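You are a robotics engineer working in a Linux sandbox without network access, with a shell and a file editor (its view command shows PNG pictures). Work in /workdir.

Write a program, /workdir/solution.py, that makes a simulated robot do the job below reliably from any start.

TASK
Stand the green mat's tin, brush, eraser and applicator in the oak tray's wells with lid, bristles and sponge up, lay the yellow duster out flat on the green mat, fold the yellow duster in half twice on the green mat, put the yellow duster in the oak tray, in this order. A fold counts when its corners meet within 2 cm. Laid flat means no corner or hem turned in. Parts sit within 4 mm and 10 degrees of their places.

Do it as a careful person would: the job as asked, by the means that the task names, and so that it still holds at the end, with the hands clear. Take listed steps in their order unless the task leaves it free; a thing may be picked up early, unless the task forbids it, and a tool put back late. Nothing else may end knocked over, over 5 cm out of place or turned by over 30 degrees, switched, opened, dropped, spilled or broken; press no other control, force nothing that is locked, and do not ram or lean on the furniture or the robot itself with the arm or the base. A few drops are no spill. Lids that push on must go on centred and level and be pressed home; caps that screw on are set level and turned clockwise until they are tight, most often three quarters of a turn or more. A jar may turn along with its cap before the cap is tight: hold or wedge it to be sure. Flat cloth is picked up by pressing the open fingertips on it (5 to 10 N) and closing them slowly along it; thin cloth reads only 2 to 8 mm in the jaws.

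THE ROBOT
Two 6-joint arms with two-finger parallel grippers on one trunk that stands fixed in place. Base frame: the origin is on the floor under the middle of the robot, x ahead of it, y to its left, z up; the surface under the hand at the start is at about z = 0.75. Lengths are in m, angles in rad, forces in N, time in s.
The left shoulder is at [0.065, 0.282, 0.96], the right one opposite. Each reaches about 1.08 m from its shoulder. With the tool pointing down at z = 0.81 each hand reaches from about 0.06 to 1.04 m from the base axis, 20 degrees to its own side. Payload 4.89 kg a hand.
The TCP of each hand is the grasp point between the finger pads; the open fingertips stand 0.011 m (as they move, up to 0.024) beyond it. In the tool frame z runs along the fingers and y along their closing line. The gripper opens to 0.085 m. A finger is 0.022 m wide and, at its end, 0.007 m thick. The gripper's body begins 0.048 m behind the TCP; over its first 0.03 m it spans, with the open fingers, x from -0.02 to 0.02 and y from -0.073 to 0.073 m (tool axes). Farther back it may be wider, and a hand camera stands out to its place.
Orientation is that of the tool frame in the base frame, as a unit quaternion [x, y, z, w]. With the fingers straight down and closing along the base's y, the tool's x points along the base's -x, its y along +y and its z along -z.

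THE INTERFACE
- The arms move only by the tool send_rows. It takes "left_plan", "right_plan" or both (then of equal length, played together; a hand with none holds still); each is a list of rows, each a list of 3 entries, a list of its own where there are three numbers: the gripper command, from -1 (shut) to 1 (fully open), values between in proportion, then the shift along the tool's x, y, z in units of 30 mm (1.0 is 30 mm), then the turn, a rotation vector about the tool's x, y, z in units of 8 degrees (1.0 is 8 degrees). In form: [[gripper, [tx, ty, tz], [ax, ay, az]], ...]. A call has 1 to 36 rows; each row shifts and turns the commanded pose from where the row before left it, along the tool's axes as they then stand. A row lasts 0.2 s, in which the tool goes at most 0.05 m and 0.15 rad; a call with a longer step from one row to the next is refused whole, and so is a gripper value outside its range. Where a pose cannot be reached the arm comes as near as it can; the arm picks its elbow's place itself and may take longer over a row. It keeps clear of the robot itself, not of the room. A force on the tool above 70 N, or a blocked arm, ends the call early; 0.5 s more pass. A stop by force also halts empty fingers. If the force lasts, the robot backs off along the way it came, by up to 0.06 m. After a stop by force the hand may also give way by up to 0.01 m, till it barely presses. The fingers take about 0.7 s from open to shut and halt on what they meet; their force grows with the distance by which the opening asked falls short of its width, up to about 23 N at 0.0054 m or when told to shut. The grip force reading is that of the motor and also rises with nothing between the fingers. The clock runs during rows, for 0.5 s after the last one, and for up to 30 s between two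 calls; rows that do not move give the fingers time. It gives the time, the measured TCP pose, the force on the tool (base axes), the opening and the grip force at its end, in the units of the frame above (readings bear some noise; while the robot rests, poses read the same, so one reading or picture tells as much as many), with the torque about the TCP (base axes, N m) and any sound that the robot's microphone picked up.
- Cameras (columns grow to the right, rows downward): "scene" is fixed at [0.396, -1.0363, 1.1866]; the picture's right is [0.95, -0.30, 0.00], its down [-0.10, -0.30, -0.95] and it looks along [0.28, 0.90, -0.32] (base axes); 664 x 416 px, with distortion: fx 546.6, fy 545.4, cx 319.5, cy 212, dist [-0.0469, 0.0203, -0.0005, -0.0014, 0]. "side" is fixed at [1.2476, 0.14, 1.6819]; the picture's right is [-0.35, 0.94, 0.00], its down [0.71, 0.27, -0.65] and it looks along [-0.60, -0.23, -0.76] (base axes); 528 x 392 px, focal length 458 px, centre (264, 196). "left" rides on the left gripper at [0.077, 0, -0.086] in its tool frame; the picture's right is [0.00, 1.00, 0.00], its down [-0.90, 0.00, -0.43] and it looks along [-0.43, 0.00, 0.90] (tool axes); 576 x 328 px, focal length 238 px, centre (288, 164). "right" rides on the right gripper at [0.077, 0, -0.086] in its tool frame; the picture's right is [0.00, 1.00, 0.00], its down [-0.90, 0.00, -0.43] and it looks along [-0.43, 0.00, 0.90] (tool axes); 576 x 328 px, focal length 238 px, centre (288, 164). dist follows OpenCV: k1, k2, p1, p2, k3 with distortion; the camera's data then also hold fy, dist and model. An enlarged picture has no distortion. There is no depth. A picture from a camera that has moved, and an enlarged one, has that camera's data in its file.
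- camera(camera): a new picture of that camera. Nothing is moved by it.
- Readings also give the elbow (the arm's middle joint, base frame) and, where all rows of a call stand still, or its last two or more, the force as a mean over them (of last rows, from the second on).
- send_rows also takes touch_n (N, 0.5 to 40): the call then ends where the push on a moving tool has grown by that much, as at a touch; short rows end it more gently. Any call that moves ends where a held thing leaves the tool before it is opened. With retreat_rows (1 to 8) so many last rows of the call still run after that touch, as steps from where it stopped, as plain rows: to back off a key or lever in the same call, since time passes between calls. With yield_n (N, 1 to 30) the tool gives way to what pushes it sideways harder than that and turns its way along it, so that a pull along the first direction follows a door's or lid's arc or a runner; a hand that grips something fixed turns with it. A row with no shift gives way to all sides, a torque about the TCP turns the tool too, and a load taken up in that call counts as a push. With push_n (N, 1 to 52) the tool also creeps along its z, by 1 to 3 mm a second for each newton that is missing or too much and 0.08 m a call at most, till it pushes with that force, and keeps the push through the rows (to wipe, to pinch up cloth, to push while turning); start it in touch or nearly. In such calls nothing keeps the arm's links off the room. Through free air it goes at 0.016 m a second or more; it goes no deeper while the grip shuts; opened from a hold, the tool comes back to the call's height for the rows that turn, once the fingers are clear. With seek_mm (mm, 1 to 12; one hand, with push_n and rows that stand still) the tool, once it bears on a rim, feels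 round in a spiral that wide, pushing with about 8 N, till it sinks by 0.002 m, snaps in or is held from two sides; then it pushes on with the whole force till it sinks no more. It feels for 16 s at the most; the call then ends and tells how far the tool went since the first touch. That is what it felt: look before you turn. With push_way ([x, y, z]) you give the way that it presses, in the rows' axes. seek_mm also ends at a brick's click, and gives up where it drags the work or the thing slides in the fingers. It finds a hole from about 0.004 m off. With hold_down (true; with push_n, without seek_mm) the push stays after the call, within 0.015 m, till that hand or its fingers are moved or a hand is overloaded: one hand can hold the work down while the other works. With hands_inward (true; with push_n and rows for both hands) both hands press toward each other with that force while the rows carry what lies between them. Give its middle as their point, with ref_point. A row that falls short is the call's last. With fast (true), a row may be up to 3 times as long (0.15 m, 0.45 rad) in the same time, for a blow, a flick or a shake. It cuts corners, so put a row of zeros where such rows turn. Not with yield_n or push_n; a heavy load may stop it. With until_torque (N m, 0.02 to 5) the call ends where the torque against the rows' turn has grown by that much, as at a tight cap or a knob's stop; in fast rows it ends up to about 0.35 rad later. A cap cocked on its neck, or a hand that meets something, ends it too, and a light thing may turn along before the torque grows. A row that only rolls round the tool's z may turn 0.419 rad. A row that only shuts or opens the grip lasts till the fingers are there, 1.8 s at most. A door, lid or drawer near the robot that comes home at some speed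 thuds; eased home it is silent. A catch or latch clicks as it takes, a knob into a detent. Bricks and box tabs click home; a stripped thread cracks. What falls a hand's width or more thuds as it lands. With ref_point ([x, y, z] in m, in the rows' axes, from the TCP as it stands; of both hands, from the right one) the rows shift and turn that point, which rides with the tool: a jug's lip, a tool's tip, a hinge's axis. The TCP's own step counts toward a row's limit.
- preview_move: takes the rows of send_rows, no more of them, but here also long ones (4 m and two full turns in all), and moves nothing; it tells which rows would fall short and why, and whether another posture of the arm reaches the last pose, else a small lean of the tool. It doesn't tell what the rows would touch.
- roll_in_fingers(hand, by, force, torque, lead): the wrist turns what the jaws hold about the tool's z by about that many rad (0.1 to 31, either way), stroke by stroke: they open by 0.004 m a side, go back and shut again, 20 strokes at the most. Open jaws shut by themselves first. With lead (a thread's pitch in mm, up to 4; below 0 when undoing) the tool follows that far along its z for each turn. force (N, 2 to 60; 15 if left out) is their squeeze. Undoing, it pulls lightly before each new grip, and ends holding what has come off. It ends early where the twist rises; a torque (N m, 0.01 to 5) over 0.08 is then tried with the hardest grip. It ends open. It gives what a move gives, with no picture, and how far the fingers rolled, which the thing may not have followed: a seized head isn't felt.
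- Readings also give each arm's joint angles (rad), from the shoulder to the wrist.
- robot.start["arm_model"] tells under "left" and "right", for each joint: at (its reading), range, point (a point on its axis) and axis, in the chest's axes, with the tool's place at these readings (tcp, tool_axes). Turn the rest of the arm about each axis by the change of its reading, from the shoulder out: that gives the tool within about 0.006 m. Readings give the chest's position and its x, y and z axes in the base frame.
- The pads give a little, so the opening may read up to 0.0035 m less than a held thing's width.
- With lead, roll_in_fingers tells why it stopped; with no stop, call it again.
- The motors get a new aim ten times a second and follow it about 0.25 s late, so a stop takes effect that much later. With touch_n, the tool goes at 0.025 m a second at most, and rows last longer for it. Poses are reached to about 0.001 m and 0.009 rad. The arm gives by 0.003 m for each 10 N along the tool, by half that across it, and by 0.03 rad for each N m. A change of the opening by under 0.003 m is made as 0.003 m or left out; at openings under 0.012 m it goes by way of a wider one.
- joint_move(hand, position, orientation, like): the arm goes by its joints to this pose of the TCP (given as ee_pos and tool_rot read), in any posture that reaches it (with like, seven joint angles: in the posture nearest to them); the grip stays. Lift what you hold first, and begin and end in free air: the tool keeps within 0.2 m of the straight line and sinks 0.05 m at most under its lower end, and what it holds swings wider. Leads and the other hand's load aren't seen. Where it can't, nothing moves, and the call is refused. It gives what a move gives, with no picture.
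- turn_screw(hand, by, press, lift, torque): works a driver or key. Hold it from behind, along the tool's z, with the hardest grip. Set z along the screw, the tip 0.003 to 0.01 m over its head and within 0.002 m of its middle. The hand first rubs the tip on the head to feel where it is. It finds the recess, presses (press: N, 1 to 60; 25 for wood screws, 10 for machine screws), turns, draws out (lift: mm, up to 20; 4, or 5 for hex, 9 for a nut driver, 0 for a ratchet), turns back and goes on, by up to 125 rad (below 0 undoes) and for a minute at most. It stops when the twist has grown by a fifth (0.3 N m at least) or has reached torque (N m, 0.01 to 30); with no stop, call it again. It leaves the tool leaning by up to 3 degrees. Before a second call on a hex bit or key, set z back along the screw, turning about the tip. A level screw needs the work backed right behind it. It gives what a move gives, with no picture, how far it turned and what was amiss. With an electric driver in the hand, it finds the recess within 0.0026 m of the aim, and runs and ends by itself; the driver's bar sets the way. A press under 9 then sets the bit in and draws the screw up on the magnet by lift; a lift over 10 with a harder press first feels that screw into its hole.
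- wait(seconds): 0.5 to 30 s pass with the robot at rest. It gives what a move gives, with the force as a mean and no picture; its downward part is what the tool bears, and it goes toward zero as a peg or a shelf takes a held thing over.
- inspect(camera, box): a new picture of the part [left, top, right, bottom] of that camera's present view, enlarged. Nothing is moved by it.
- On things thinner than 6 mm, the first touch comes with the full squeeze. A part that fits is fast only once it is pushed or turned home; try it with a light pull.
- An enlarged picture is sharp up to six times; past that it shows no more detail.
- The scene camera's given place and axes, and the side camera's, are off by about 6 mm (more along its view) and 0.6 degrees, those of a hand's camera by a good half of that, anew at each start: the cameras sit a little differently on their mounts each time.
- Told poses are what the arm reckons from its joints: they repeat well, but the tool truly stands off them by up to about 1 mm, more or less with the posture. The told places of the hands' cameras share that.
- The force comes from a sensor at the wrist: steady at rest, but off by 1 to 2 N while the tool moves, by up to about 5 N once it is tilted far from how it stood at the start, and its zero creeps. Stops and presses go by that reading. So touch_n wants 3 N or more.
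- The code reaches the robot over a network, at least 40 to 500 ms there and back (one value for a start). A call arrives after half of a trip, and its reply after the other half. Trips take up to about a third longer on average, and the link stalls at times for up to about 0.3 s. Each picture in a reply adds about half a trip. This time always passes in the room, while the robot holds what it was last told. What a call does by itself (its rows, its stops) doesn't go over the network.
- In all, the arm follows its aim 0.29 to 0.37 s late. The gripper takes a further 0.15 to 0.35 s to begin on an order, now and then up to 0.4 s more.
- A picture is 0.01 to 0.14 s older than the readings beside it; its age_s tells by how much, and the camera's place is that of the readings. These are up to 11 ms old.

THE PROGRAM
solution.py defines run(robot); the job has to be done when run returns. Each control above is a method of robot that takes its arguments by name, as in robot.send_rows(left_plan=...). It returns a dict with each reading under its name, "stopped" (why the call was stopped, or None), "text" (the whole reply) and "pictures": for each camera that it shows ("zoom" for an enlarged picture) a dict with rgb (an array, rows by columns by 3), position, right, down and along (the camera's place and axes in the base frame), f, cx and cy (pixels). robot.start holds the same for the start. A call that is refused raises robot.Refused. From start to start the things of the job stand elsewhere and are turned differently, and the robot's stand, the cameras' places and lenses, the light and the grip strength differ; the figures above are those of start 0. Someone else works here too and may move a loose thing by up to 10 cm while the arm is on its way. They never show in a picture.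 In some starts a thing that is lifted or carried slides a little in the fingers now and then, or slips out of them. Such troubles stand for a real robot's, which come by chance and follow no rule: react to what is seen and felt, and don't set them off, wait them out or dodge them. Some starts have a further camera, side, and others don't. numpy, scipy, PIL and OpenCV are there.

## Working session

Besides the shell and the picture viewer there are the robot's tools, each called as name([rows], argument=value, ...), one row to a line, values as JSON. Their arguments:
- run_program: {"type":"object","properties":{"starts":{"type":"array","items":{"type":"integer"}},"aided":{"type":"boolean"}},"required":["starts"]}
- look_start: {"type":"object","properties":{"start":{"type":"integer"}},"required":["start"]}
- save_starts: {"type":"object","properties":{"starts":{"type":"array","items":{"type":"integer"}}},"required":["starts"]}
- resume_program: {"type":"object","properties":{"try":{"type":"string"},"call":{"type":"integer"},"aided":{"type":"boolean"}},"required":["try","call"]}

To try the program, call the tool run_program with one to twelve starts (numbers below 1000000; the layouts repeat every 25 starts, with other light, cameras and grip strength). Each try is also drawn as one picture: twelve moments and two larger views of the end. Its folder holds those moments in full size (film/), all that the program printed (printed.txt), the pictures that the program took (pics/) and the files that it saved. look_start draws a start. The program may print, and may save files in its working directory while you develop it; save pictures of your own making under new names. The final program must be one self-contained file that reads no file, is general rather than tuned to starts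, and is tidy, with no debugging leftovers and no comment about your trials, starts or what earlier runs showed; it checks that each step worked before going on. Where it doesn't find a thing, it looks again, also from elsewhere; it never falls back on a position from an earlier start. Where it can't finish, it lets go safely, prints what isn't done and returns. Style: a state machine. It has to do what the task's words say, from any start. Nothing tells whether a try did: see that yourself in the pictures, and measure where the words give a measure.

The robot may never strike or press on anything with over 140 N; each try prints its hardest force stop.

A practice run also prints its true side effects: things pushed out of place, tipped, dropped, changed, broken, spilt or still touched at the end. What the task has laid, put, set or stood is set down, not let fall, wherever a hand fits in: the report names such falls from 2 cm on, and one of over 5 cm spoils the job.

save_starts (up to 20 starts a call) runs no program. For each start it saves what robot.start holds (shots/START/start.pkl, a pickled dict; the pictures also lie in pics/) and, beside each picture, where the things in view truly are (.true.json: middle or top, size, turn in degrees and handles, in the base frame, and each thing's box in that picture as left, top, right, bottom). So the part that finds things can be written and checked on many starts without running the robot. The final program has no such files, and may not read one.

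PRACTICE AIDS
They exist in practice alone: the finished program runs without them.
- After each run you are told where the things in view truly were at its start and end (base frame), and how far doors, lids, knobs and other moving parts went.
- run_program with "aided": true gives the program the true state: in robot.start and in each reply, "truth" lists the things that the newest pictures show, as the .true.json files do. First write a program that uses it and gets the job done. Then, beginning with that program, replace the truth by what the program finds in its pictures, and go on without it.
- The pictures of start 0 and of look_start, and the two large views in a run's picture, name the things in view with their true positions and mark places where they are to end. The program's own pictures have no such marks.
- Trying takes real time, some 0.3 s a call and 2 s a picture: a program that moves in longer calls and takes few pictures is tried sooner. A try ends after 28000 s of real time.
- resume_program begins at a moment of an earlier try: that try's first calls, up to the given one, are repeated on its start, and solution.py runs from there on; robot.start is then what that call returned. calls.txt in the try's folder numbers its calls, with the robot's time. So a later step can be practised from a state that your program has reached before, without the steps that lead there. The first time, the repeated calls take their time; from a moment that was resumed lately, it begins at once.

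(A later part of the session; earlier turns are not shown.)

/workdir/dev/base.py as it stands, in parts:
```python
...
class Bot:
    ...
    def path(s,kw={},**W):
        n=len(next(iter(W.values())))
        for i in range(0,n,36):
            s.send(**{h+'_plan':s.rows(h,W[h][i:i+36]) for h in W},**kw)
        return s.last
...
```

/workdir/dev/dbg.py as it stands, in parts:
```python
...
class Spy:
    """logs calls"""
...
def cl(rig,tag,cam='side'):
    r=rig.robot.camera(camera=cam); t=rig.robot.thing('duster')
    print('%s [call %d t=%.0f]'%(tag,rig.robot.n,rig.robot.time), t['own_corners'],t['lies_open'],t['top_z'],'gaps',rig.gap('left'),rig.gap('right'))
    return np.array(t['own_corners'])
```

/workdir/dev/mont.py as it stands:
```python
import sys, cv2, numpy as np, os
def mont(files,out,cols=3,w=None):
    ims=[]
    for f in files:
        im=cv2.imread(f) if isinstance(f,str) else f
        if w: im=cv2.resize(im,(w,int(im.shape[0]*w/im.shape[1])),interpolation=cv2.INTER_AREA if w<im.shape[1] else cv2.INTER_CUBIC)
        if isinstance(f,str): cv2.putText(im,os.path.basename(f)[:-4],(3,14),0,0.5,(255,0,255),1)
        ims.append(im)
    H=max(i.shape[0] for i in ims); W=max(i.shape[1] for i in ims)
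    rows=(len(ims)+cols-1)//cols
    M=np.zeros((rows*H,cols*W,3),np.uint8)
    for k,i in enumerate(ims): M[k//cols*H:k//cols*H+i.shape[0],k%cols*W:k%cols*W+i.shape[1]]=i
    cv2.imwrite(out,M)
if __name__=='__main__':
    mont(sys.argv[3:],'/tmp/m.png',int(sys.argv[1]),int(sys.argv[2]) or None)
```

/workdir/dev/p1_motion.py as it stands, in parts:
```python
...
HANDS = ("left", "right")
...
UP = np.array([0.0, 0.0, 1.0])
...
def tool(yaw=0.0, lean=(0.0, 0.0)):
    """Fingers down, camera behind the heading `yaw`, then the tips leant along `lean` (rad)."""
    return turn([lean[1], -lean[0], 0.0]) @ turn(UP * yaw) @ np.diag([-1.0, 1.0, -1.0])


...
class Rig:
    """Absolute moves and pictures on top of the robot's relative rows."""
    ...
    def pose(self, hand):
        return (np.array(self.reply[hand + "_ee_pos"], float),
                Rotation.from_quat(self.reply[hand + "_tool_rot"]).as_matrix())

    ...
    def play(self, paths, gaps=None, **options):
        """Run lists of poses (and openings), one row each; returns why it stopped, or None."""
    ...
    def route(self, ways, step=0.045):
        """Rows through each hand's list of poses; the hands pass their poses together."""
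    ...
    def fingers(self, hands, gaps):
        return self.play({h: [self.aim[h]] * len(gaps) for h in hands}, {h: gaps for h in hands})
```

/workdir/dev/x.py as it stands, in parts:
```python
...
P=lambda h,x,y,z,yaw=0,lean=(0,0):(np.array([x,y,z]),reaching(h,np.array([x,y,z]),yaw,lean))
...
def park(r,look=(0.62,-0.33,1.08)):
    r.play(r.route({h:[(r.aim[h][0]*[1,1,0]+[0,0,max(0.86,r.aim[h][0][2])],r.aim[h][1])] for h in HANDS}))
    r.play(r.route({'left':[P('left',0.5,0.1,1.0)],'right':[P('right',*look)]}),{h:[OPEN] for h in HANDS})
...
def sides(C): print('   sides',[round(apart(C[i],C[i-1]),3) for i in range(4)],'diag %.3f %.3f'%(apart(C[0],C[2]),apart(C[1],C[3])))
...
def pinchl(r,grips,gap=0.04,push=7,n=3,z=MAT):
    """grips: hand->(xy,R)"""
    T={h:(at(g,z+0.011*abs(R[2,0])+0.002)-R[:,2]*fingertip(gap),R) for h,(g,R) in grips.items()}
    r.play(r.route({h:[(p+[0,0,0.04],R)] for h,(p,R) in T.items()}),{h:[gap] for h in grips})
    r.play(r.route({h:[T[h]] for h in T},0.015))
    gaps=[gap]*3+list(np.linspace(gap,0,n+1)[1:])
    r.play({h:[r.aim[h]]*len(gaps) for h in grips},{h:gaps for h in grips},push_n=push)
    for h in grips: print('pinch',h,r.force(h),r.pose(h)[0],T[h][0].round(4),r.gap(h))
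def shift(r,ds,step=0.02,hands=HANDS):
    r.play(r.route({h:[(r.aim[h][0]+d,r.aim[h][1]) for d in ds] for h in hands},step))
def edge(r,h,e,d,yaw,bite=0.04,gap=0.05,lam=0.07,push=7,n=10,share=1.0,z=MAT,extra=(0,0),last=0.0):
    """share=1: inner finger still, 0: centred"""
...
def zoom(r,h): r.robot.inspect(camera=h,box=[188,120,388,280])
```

View /tmp/m.png

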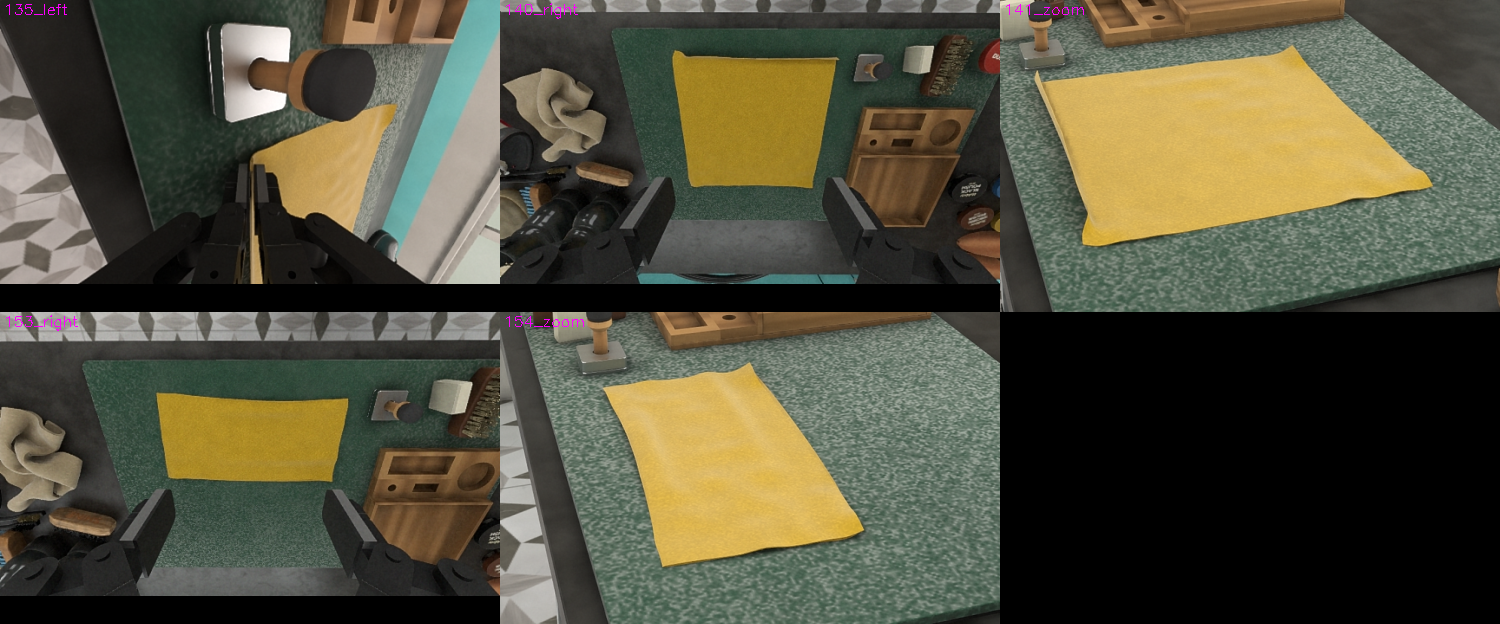

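```bash
cd /workdir
cat > solution.py <<'EOF'
import sys
sys.path.insert(0,'/workdir/dev')
from x import *
def run(robot):
    robot=Spy(robot); r=Rig(robot)
    r.play(r.route({'left':[P('left',0.50,-0.16,0.86,0,(0.45,0))],'right':[P('right',0.68,-0.16,0.86,0,(-0.1,0))]}))
    edge(r,'right',(0.664,-0.150),(0,-1),0,lam=0.06,push=3.5,extra=(-0.05,0)); zoom(r,'right')
    edge(r,'left',(0.545,-0.150),(0,-1),0,lam=0.06,push=3.5,extra=(0.45,0)); zoom(r,'left'); cl(r,'pinched')
    S={h:r.aim[h][0].copy() for h in HANDS}; X={'left':0.45,'right':-0.05}
    paths={h:[] for h in HANDS}; n=22
    for k in range(1,n+1):
        t=k/n; s=(1-math.cos(math.pi*t))/4+t/2
        for h in HANDS:
            lean=0.65*max(0,s-0.3)/0.7-0.06*(1-s)
            R=tool(0,(X[h],lean)); tip0=S[h]+r.aim[h][1][:,2]*0.024
            tip=tip0+np.array([0,(-0.444+0.030-tip0[1])*s,0.085*math.sin(math.pi*s)**0.9+0.012*s])
            paths[h].append((tip-R[:,2]*0.024,R))
    r.play(paths); C=cl(r,'over','right'); print([ (r.pose(h)[0],paths[h][-1][0]) for h in HANDS]); robot.camera(camera='side'); robot.inspect(camera='scene',box=[220,240,420,400])
    r.fingers(HANDS,[0.02]); cl(r,'open','right')
    shift(r,[[0,-0.045,0.012],[0,-0.05,0.07]],0.012)
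    r.play(r.route({'left':[P('left',0.45,0.1,1.0)],'right':[P('right',0.68,-0.45,0.95)]}))
    park(r,(0.56,-0.37,0.92)); C=cl(r,'fold2','right'); sides(C); robot.inspect(camera='scene',box=[240,270,400,400]); robot.inspect(camera='side',box=[100,170,220,260])
EOF
```

```text
(no output)
```

resume_program(try="026_start0", call=121, aided=true)

```text
start 0: the program ran to its end; ended at 243 s after 27 calls; force stops 0; side effects: none; picture: runs/027_start0/film.png
truly, at the start (base frame, m): red dubbin tin middle [0.521, 0.118, 0.773], turned 77.0 degrees; goat-hair buffing brush middle [0.54, 0.037, 0.779], turned -4.0 degrees; sponge-tipped applicator middle [0.542, -0.092, 0.794], turned -90.0 degrees; suede eraser middle [0.527, -0.018, 0.781], turned 10.0 degrees; yellow duster middle [0.605, 0.263, 0.768], its own corners [[0.503, 0.282, 0.759], [0.525, 0.203, 0.759], [0.692, 0.275, 0.751], [0.612, 0.379, 0.751]], 28% lying open; green mat top [0.7, -0.31, 0.759], turned 180.0 degrees; oak tray top [0.808, 0.025, 0.765], turned 180.0 degrees; green mat middle [0.7, -0.19, 0.754], turned -90.0 degrees; steel applicator holder middle [0.542, -0.092, 0.766], turned -90.0 degrees; canvas white lid middle [0.8, 0.31, 0.764], turned -105.0 degrees; canvas white tin middle [0.8, 0.31, 0.758], turned -105.0 degrees; oak valet tray middle [0.762, 0.025, 0.774], turned -90.0 degrees; black polish lid middle [0.81, 0.21, 0.764], turned -80.0 degrees; black polish dauber middle [0.812, 0.43, 0.764], turned 10.0 degrees; black polish tin middle [0.81, 0.21, 0.758], turned -80.0 degrees; white-bristled dauber middle [0.813, 0.49, 0.764], turned 5.0 degrees
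truly, at the end (base frame, m): red dubbin tin middle [0.521, 0.118, 0.773], turned 77.0 degrees; goat-hair buffing brush middle [0.54, 0.037, 0.779], turned -4.0 degrees; sponge-tipped applicator middle [0.542, -0.092, 0.794], turned -90.0 degrees; suede eraser middle [0.527, -0.018, 0.781], turned 10.0 degrees; yellow duster middle [0.615, -0.351, 0.765], its own corners [[0.672, -0.445, 0.763], [0.672, -0.409, 0.772], [0.678, -0.385, 0.777], [0.672, -0.444, 0.763]], 28% lying open; green mat top [0.7, -0.31, 0.759], turned 180.0 degrees; oak tray top [0.808, 0.025, 0.765], turned 180.0 degrees; green mat middle [0.7, -0.19, 0.754], turned -90.0 degrees; steel applicator holder middle [0.542, -0.092, 0.766], turned -90.0 degrees; beige rag middle [0.642, -0.669, 0.767], its own corners [[0.653, -0.675, 0.753], [0.725, -0.716, 0.753], [0.574, -0.772, 0.757], [0.57, -0.629, 0.753]], 38% lying open; oak valet tray middle [0.762, 0.025, 0.774], turned -90.0 degrees; black-bristled shoe brush middle [0.781, -0.631, 0.768], turned -108.0 degrees; black polish lid middle [0.81, 0.21, 0.764], turned -80.0 degrees; black polish tin middle [0.81, 0.21, 0.758], turned -80.0 degrees; canvas white lid middle [0.8, 0.31, 0.764], turned -105.0 degrees
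   torque [0.02, 0.03, 0.05] [0.  0.4 3.8] 0.7821
    [0.  2.5 2.8]
edge right [ 0.664  -0.19    0.7878] 0.0036 0.0032
   torque [0.06, 0.07, -0.03] [ 0.8 -0.5  2.2] 0.7841
    [-0.2  2.   3.5]
edge left [ 0.5379 -0.1884  0.7883] 0.0 0.0
pinched [call 14 t=229] [[0.672, -0.445, 0.764], [0.676, -0.191, 0.767], [0.675, -0.2, 0.759], [0.672, -0.444, 0.763]] 0.47 0.779 gaps 0.0 0.0032
over [call 16 t=233] [[0.672, -0.445, 0.764], [0.675, -0.354, 0.841], [0.667, -0.338, 0.835], [0.672, -0.444, 0.763]] 0.28 0.854 gaps 0.0 0.0032
[(array([ 0.5369, -0.3463,  0.8694]), array([ 0.53827004, -0.42802503,  0.79658417])), (array([ 0.6641, -0.362 ,  0.8607]), array([ 0.66396958, -0.42851825,  0.79595669]))]
open [call 20 t=235] [[0.672, -0.445, 0.763], [0.672, -0.409, 0.772], [0.678, -0.385, 0.777], [0.672, -0.444, 0.763]] 0.28 0.795 gaps 0.02 0.0204
fold2 [call 25 t=243] [[0.672, -0.445, 0.763], [0.672, -0.409, 0.772], [0.678, -0.385, 0.777], [0.672, -0.444, 0.763]] 0.28 0.795 gaps 0.0852 0.0852
   sides [0.001, 0.037, 0.025, 0.061] diag 0.062 0.036
```

```bash
cd /workdir; tail -1 runs/027_start0/calls.txt; grep -o "[^ ]*reach[^=]*=.\{0,200\}" runs/027_start0/log.txt | head; python3 dev/mont.py 4 420 $(ls runs/027_start0/pics/*.png | tail -10)
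```

```text
148 243.2 s inspect
reach, approached as far as the arm can=row 15 (row 15: joint 3 at its end (1 is at the shoulder); short by 0.016 m and 0.052 rad) right_ee_pos=[0.6641, -0.362, 0.8607] right_wrist_force=[1.1, -0.6, -0.3] right_finger_gap=0.0032 right_finge
reach, approached as far as the arm can=row 1 (row 1: joint 3 at its end (1 is at the shoulder); short by 0.011 m and 0.0 rad) right_ee_pos=[0.6638, -0.3732, 0.8638] right_wrist_force=[0.5, 0.2, -1.1] right_finger_gap=0.02 right_finger_forc
```

View /tmp/m.png

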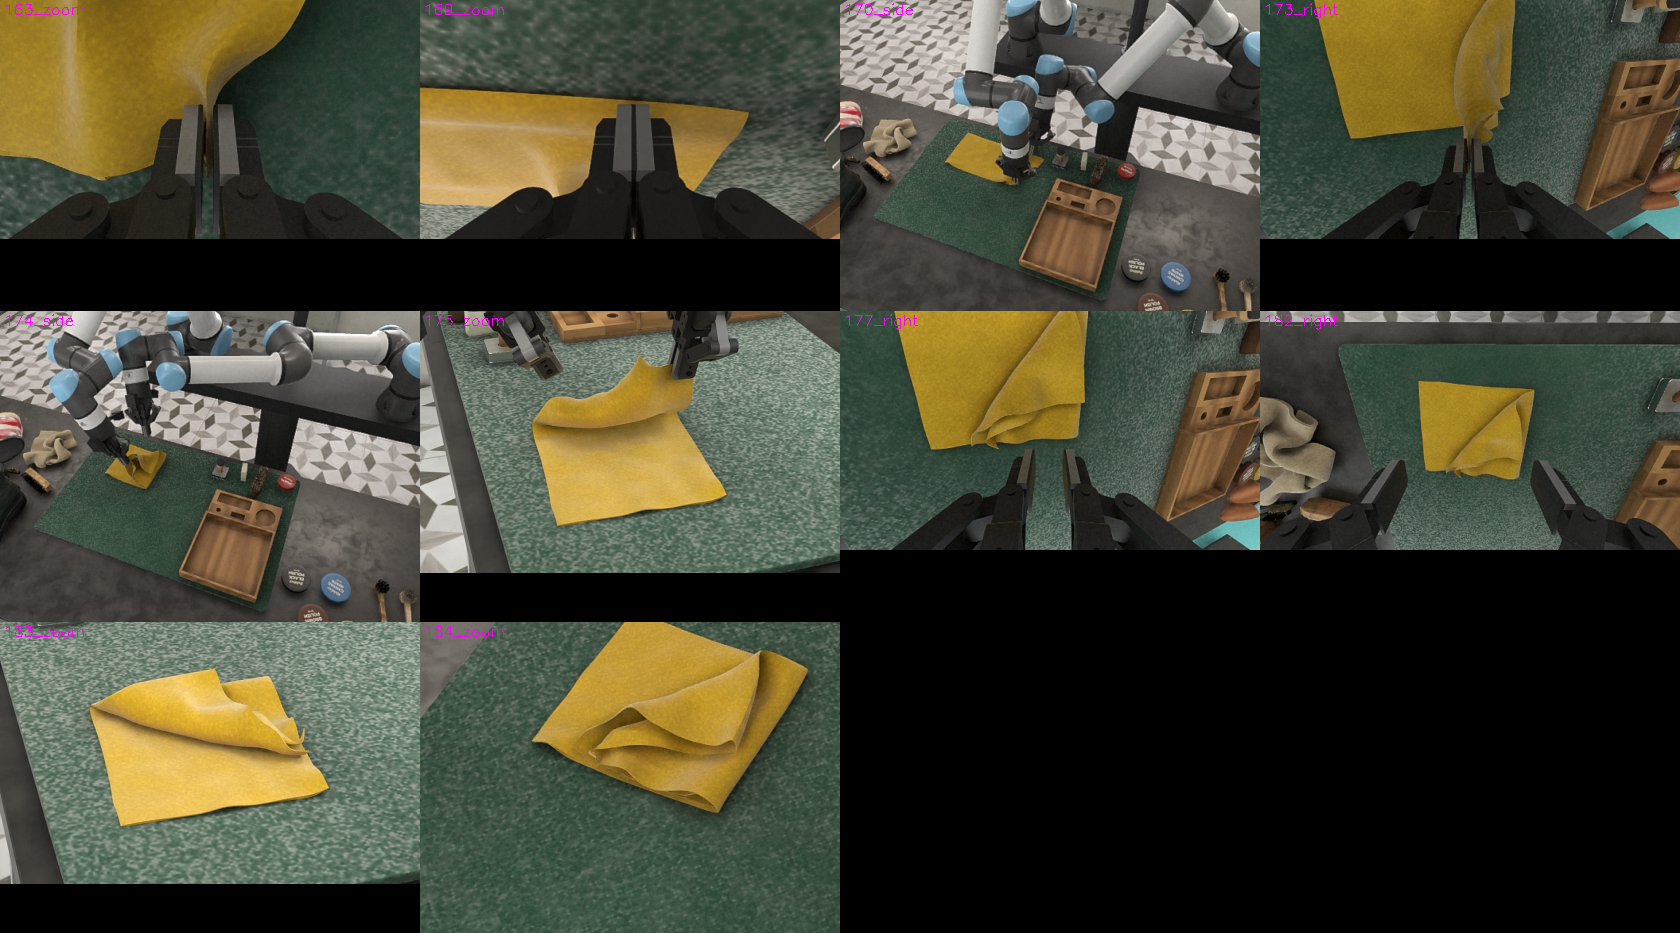

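```bash
cd /workdir
cat > solution.py <<'EOF'
import sys
sys.path.insert(0,'/workdir/dev')
from x import *
def run(robot):
    robot=Spy(robot); r=Rig(robot)
    r.play(r.route({'left':[P('left',0.50,0.2,1.0)],'right':[P('right',0.66,-0.3,0.86,0)]}))
    for y,push,lean,x in [(-0.297,20,0,0.670),(-0.38,12,-0.35,0.663),(-0.22,30,0,0.670)]:
        C0=cl(r,'before','right')
        pinchl(r,{'right':((x,y),tool(0,(lean,0)))},gap=0.044,push=push); C=cl(r,'pinched','right'); print((C-C0)[:,1].round(4))
        p,R=r.aim['right']; r.play({'right':[(p+UP*(0.001+push*0.0003),R)]*3})
        shift(r,[[0,0,0.03]],0.01,['right']); cl(r,'up','right'); robot.inspect(camera='side',box=[130,180,230,260])
        shift(r,[[0,0,-0.028]],0.01,['right']); r.fingers(['right'],[0.044]); shift(r,[[0,0,0.05]],0.02,['right'])
EOF
```

```text
(no output)
```

resume_program(try="026_start0", call=121, aided=true)

```text
start 0: the program ran to its end; ended at 257 s after 37 calls; force stops 0; side effects: none; picture: runs/028_start0/film.png
truly, at the start (base frame, m): red dubbin tin middle [0.521, 0.118, 0.773], turned 77.0 degrees; goat-hair buffing brush middle [0.54, 0.037, 0.779], turned -4.0 degrees; sponge-tipped applicator middle [0.542, -0.092, 0.794], turned -90.0 degrees; suede eraser middle [0.527, -0.018, 0.781], turned 10.0 degrees; yellow duster middle [0.605, 0.263, 0.768], its own corners [[0.503, 0.282, 0.759], [0.525, 0.203, 0.759], [0.692, 0.275, 0.751], [0.612, 0.379, 0.751]], 28% lying open; green mat top [0.7, -0.31, 0.759], turned 180.0 degrees; oak tray top [0.808, 0.025, 0.765], turned 180.0 degrees; green mat middle [0.7, -0.19, 0.754], turned -90.0 degrees; steel applicator holder middle [0.542, -0.092, 0.766], turned -90.0 degrees; canvas white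 lid middle [0.8, 0.31, 0.764], turned -105.0 degrees; canvas white tin middle [0.8, 0.31, 0.758], turned -105.0 degrees; oak valet tray middle [0.762, 0.025, 0.774], turned -90.0 degrees; black polish lid middle [0.81, 0.21, 0.764], turned -80.0 degrees; black polish dauber middle [0.812, 0.43, 0.764], turned 10.0 degrees; black polish tin middle [0.81, 0.21, 0.758], turned -80.0 degrees; white-bristled dauber middle [0.813, 0.49, 0.764], turned 5.0 degrees
truly, at the end (base frame, m): red dubbin tin middle [0.521, 0.118, 0.773], turned 77.0 degrees; goat-hair buffing brush middle [0.54, 0.037, 0.779], turned -4.0 degrees; sponge-tipped applicator middle [0.542, -0.092, 0.794], turned -90.0 degrees; suede eraser middle [0.527, -0.018, 0.781], turned 10.0 degrees; yellow duster middle [0.615, -0.295, 0.762], its own corners [[0.688, -0.411, 0.76], [0.687, -0.163, 0.764], [0.681, -0.149, 0.76], [0.669, -0.443, 0.769]], 49% lying open; green mat top [0.7, -0.31, 0.759], turned 180.0 degrees; oak tray top [0.808, 0.025, 0.765], turned 180.0 degrees; green mat middle [0.7, -0.19, 0.754], turned -90.0 degrees; steel applicator holder middle [0.542, -0.092, 0.766], turned -90.0 degrees; oak valet tray middle [0.762, 0.025, 0.774], turned -90.0 degrees; black polish lid middle [0.81, 0.21, 0.764], turned -80.0 degrees; black polish tin middle [0.81, 0.21, 0.758], turned -80.0 degrees; canvas white lid middle [0.8, 0.31, 0.764], turned -105.0 degrees; canvas white tin middle [0.8, 0.31, 0.758], turned -105.0 degrees; black-bristled shoe brush middle [0.781, -0.631, 0.768], turned -108.0 degrees; black polish dauber middle [0.812, 0.43, 0.764], turned 10.0 degrees
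before [call 2 t=211] [[0.672, -0.444, 0.764], [0.676, -0.153, 0.77], [0.68, -0.149, 0.76], [0.671, -0.443, 0.763]] 0.5 0.77 gaps 0.0852 0.0852
pinch right [ 1.  -1.1 19.4] [ 0.6712 -0.2973  0.7849] [ 0.67   -0.297   0.7825] 0.0068
pinched [call 6 t=222] [[0.685, -0.426, 0.76], [0.69, -0.172, 0.772], [0.681, -0.149, 0.76], [0.67, -0.444, 0.766]] 0.49 0.775 gaps 0.0852 0.0068
[ 0.018 -0.019  0.    -0.001]
up [call 9 t=225] [[0.69, -0.418, 0.76], [0.692, -0.176, 0.771], [0.68, -0.149, 0.76], [0.67, -0.443, 0.768]] 0.48 0.802 gaps 0.0852 0.002
before [call 14 t=230] [[0.69, -0.418, 0.76], [0.691, -0.175, 0.772], [0.68, -0.149, 0.76], [0.67, -0.443, 0.767]] 0.49 0.779 gaps 0.0852 0.0444
pinch right [ 1.9  0.1 13.4] [ 0.6707 -0.3793  0.7858] [ 0.6704 -0.38    0.785 ] 0.002
pinched [call 18 t=236] [[0.691, -0.404, 0.768], [0.691, -0.173, 0.772], [0.681, -0.149, 0.76], [0.669, -0.443, 0.769]] 0.48 0.775 gaps 0.0852 0.002
[0.014 0.002 0.    0.   ]
up [call 21 t=239] [[0.689, -0.388, 0.764], [0.691, -0.173, 0.772], [0.68, -0.149, 0.76], [0.669, -0.443, 0.768]] 0.48 0.805 gaps 0.0852 0.002
before [call 26 t=243] [[0.687, -0.411, 0.761], [0.691, -0.173, 0.772], [0.68, -0.149, 0.76], [0.669, -0.443, 0.769]] 0.48 0.774 gaps 0.0852 0.044
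pinch right [ 0.9  1.7 30.5] [ 0.6712 -0.2189  0.7847] [ 0.67   -0.22    0.7825] 0.0028
pinched [call 30 t=249] [[0.688, -0.41, 0.76], [0.695, -0.19, 0.76], [0.681, -0.149, 0.76], [0.669, -0.443, 0.769]] 0.48 0.778 gaps 0.0852 0.0028
[ 0.001 -0.017  0.     0.   ]
up [call 33 t=252] [[0.688, -0.411, 0.76], [0.689, -0.19, 0.765], [0.681, -0.149, 0.76], [0.669, -0.443, 0.769]] 0.48 0.8 gaps 0.0852 0.0024
```

```bash
cd /workdir; python3 dev/mont.py 3 500 $(ls runs/028_start0/pics/*zoom.png | tail -3)
```

```text
(no output)
```

View /tmp/m.png

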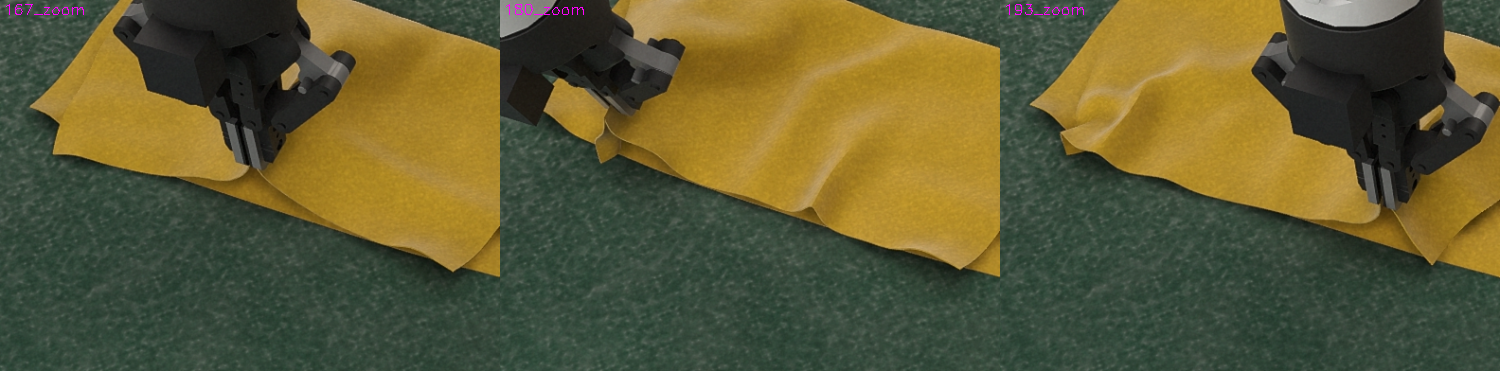

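```bash
cd /workdir; ls; ls runs; ls dev
```

```text
dev
pics
runs
shots
solution.py
start0
tools_show.py
003_start0
004_start0
005_start0
006_start0
007_start0
008_start0
009_start0
010_start0
011_start0
012_start0
013_start0
014_start0
015_start0
016_start0
017_start0
018_start0
019_start0
020_start0
021_start0
022_start0
023_start0
024_start0
025_start0
026_start0
027_start0
028_start0
__pycache__
base.py
cam.py
dbg.py
kin.py
mont.py
p1_motion.py
x.py
```

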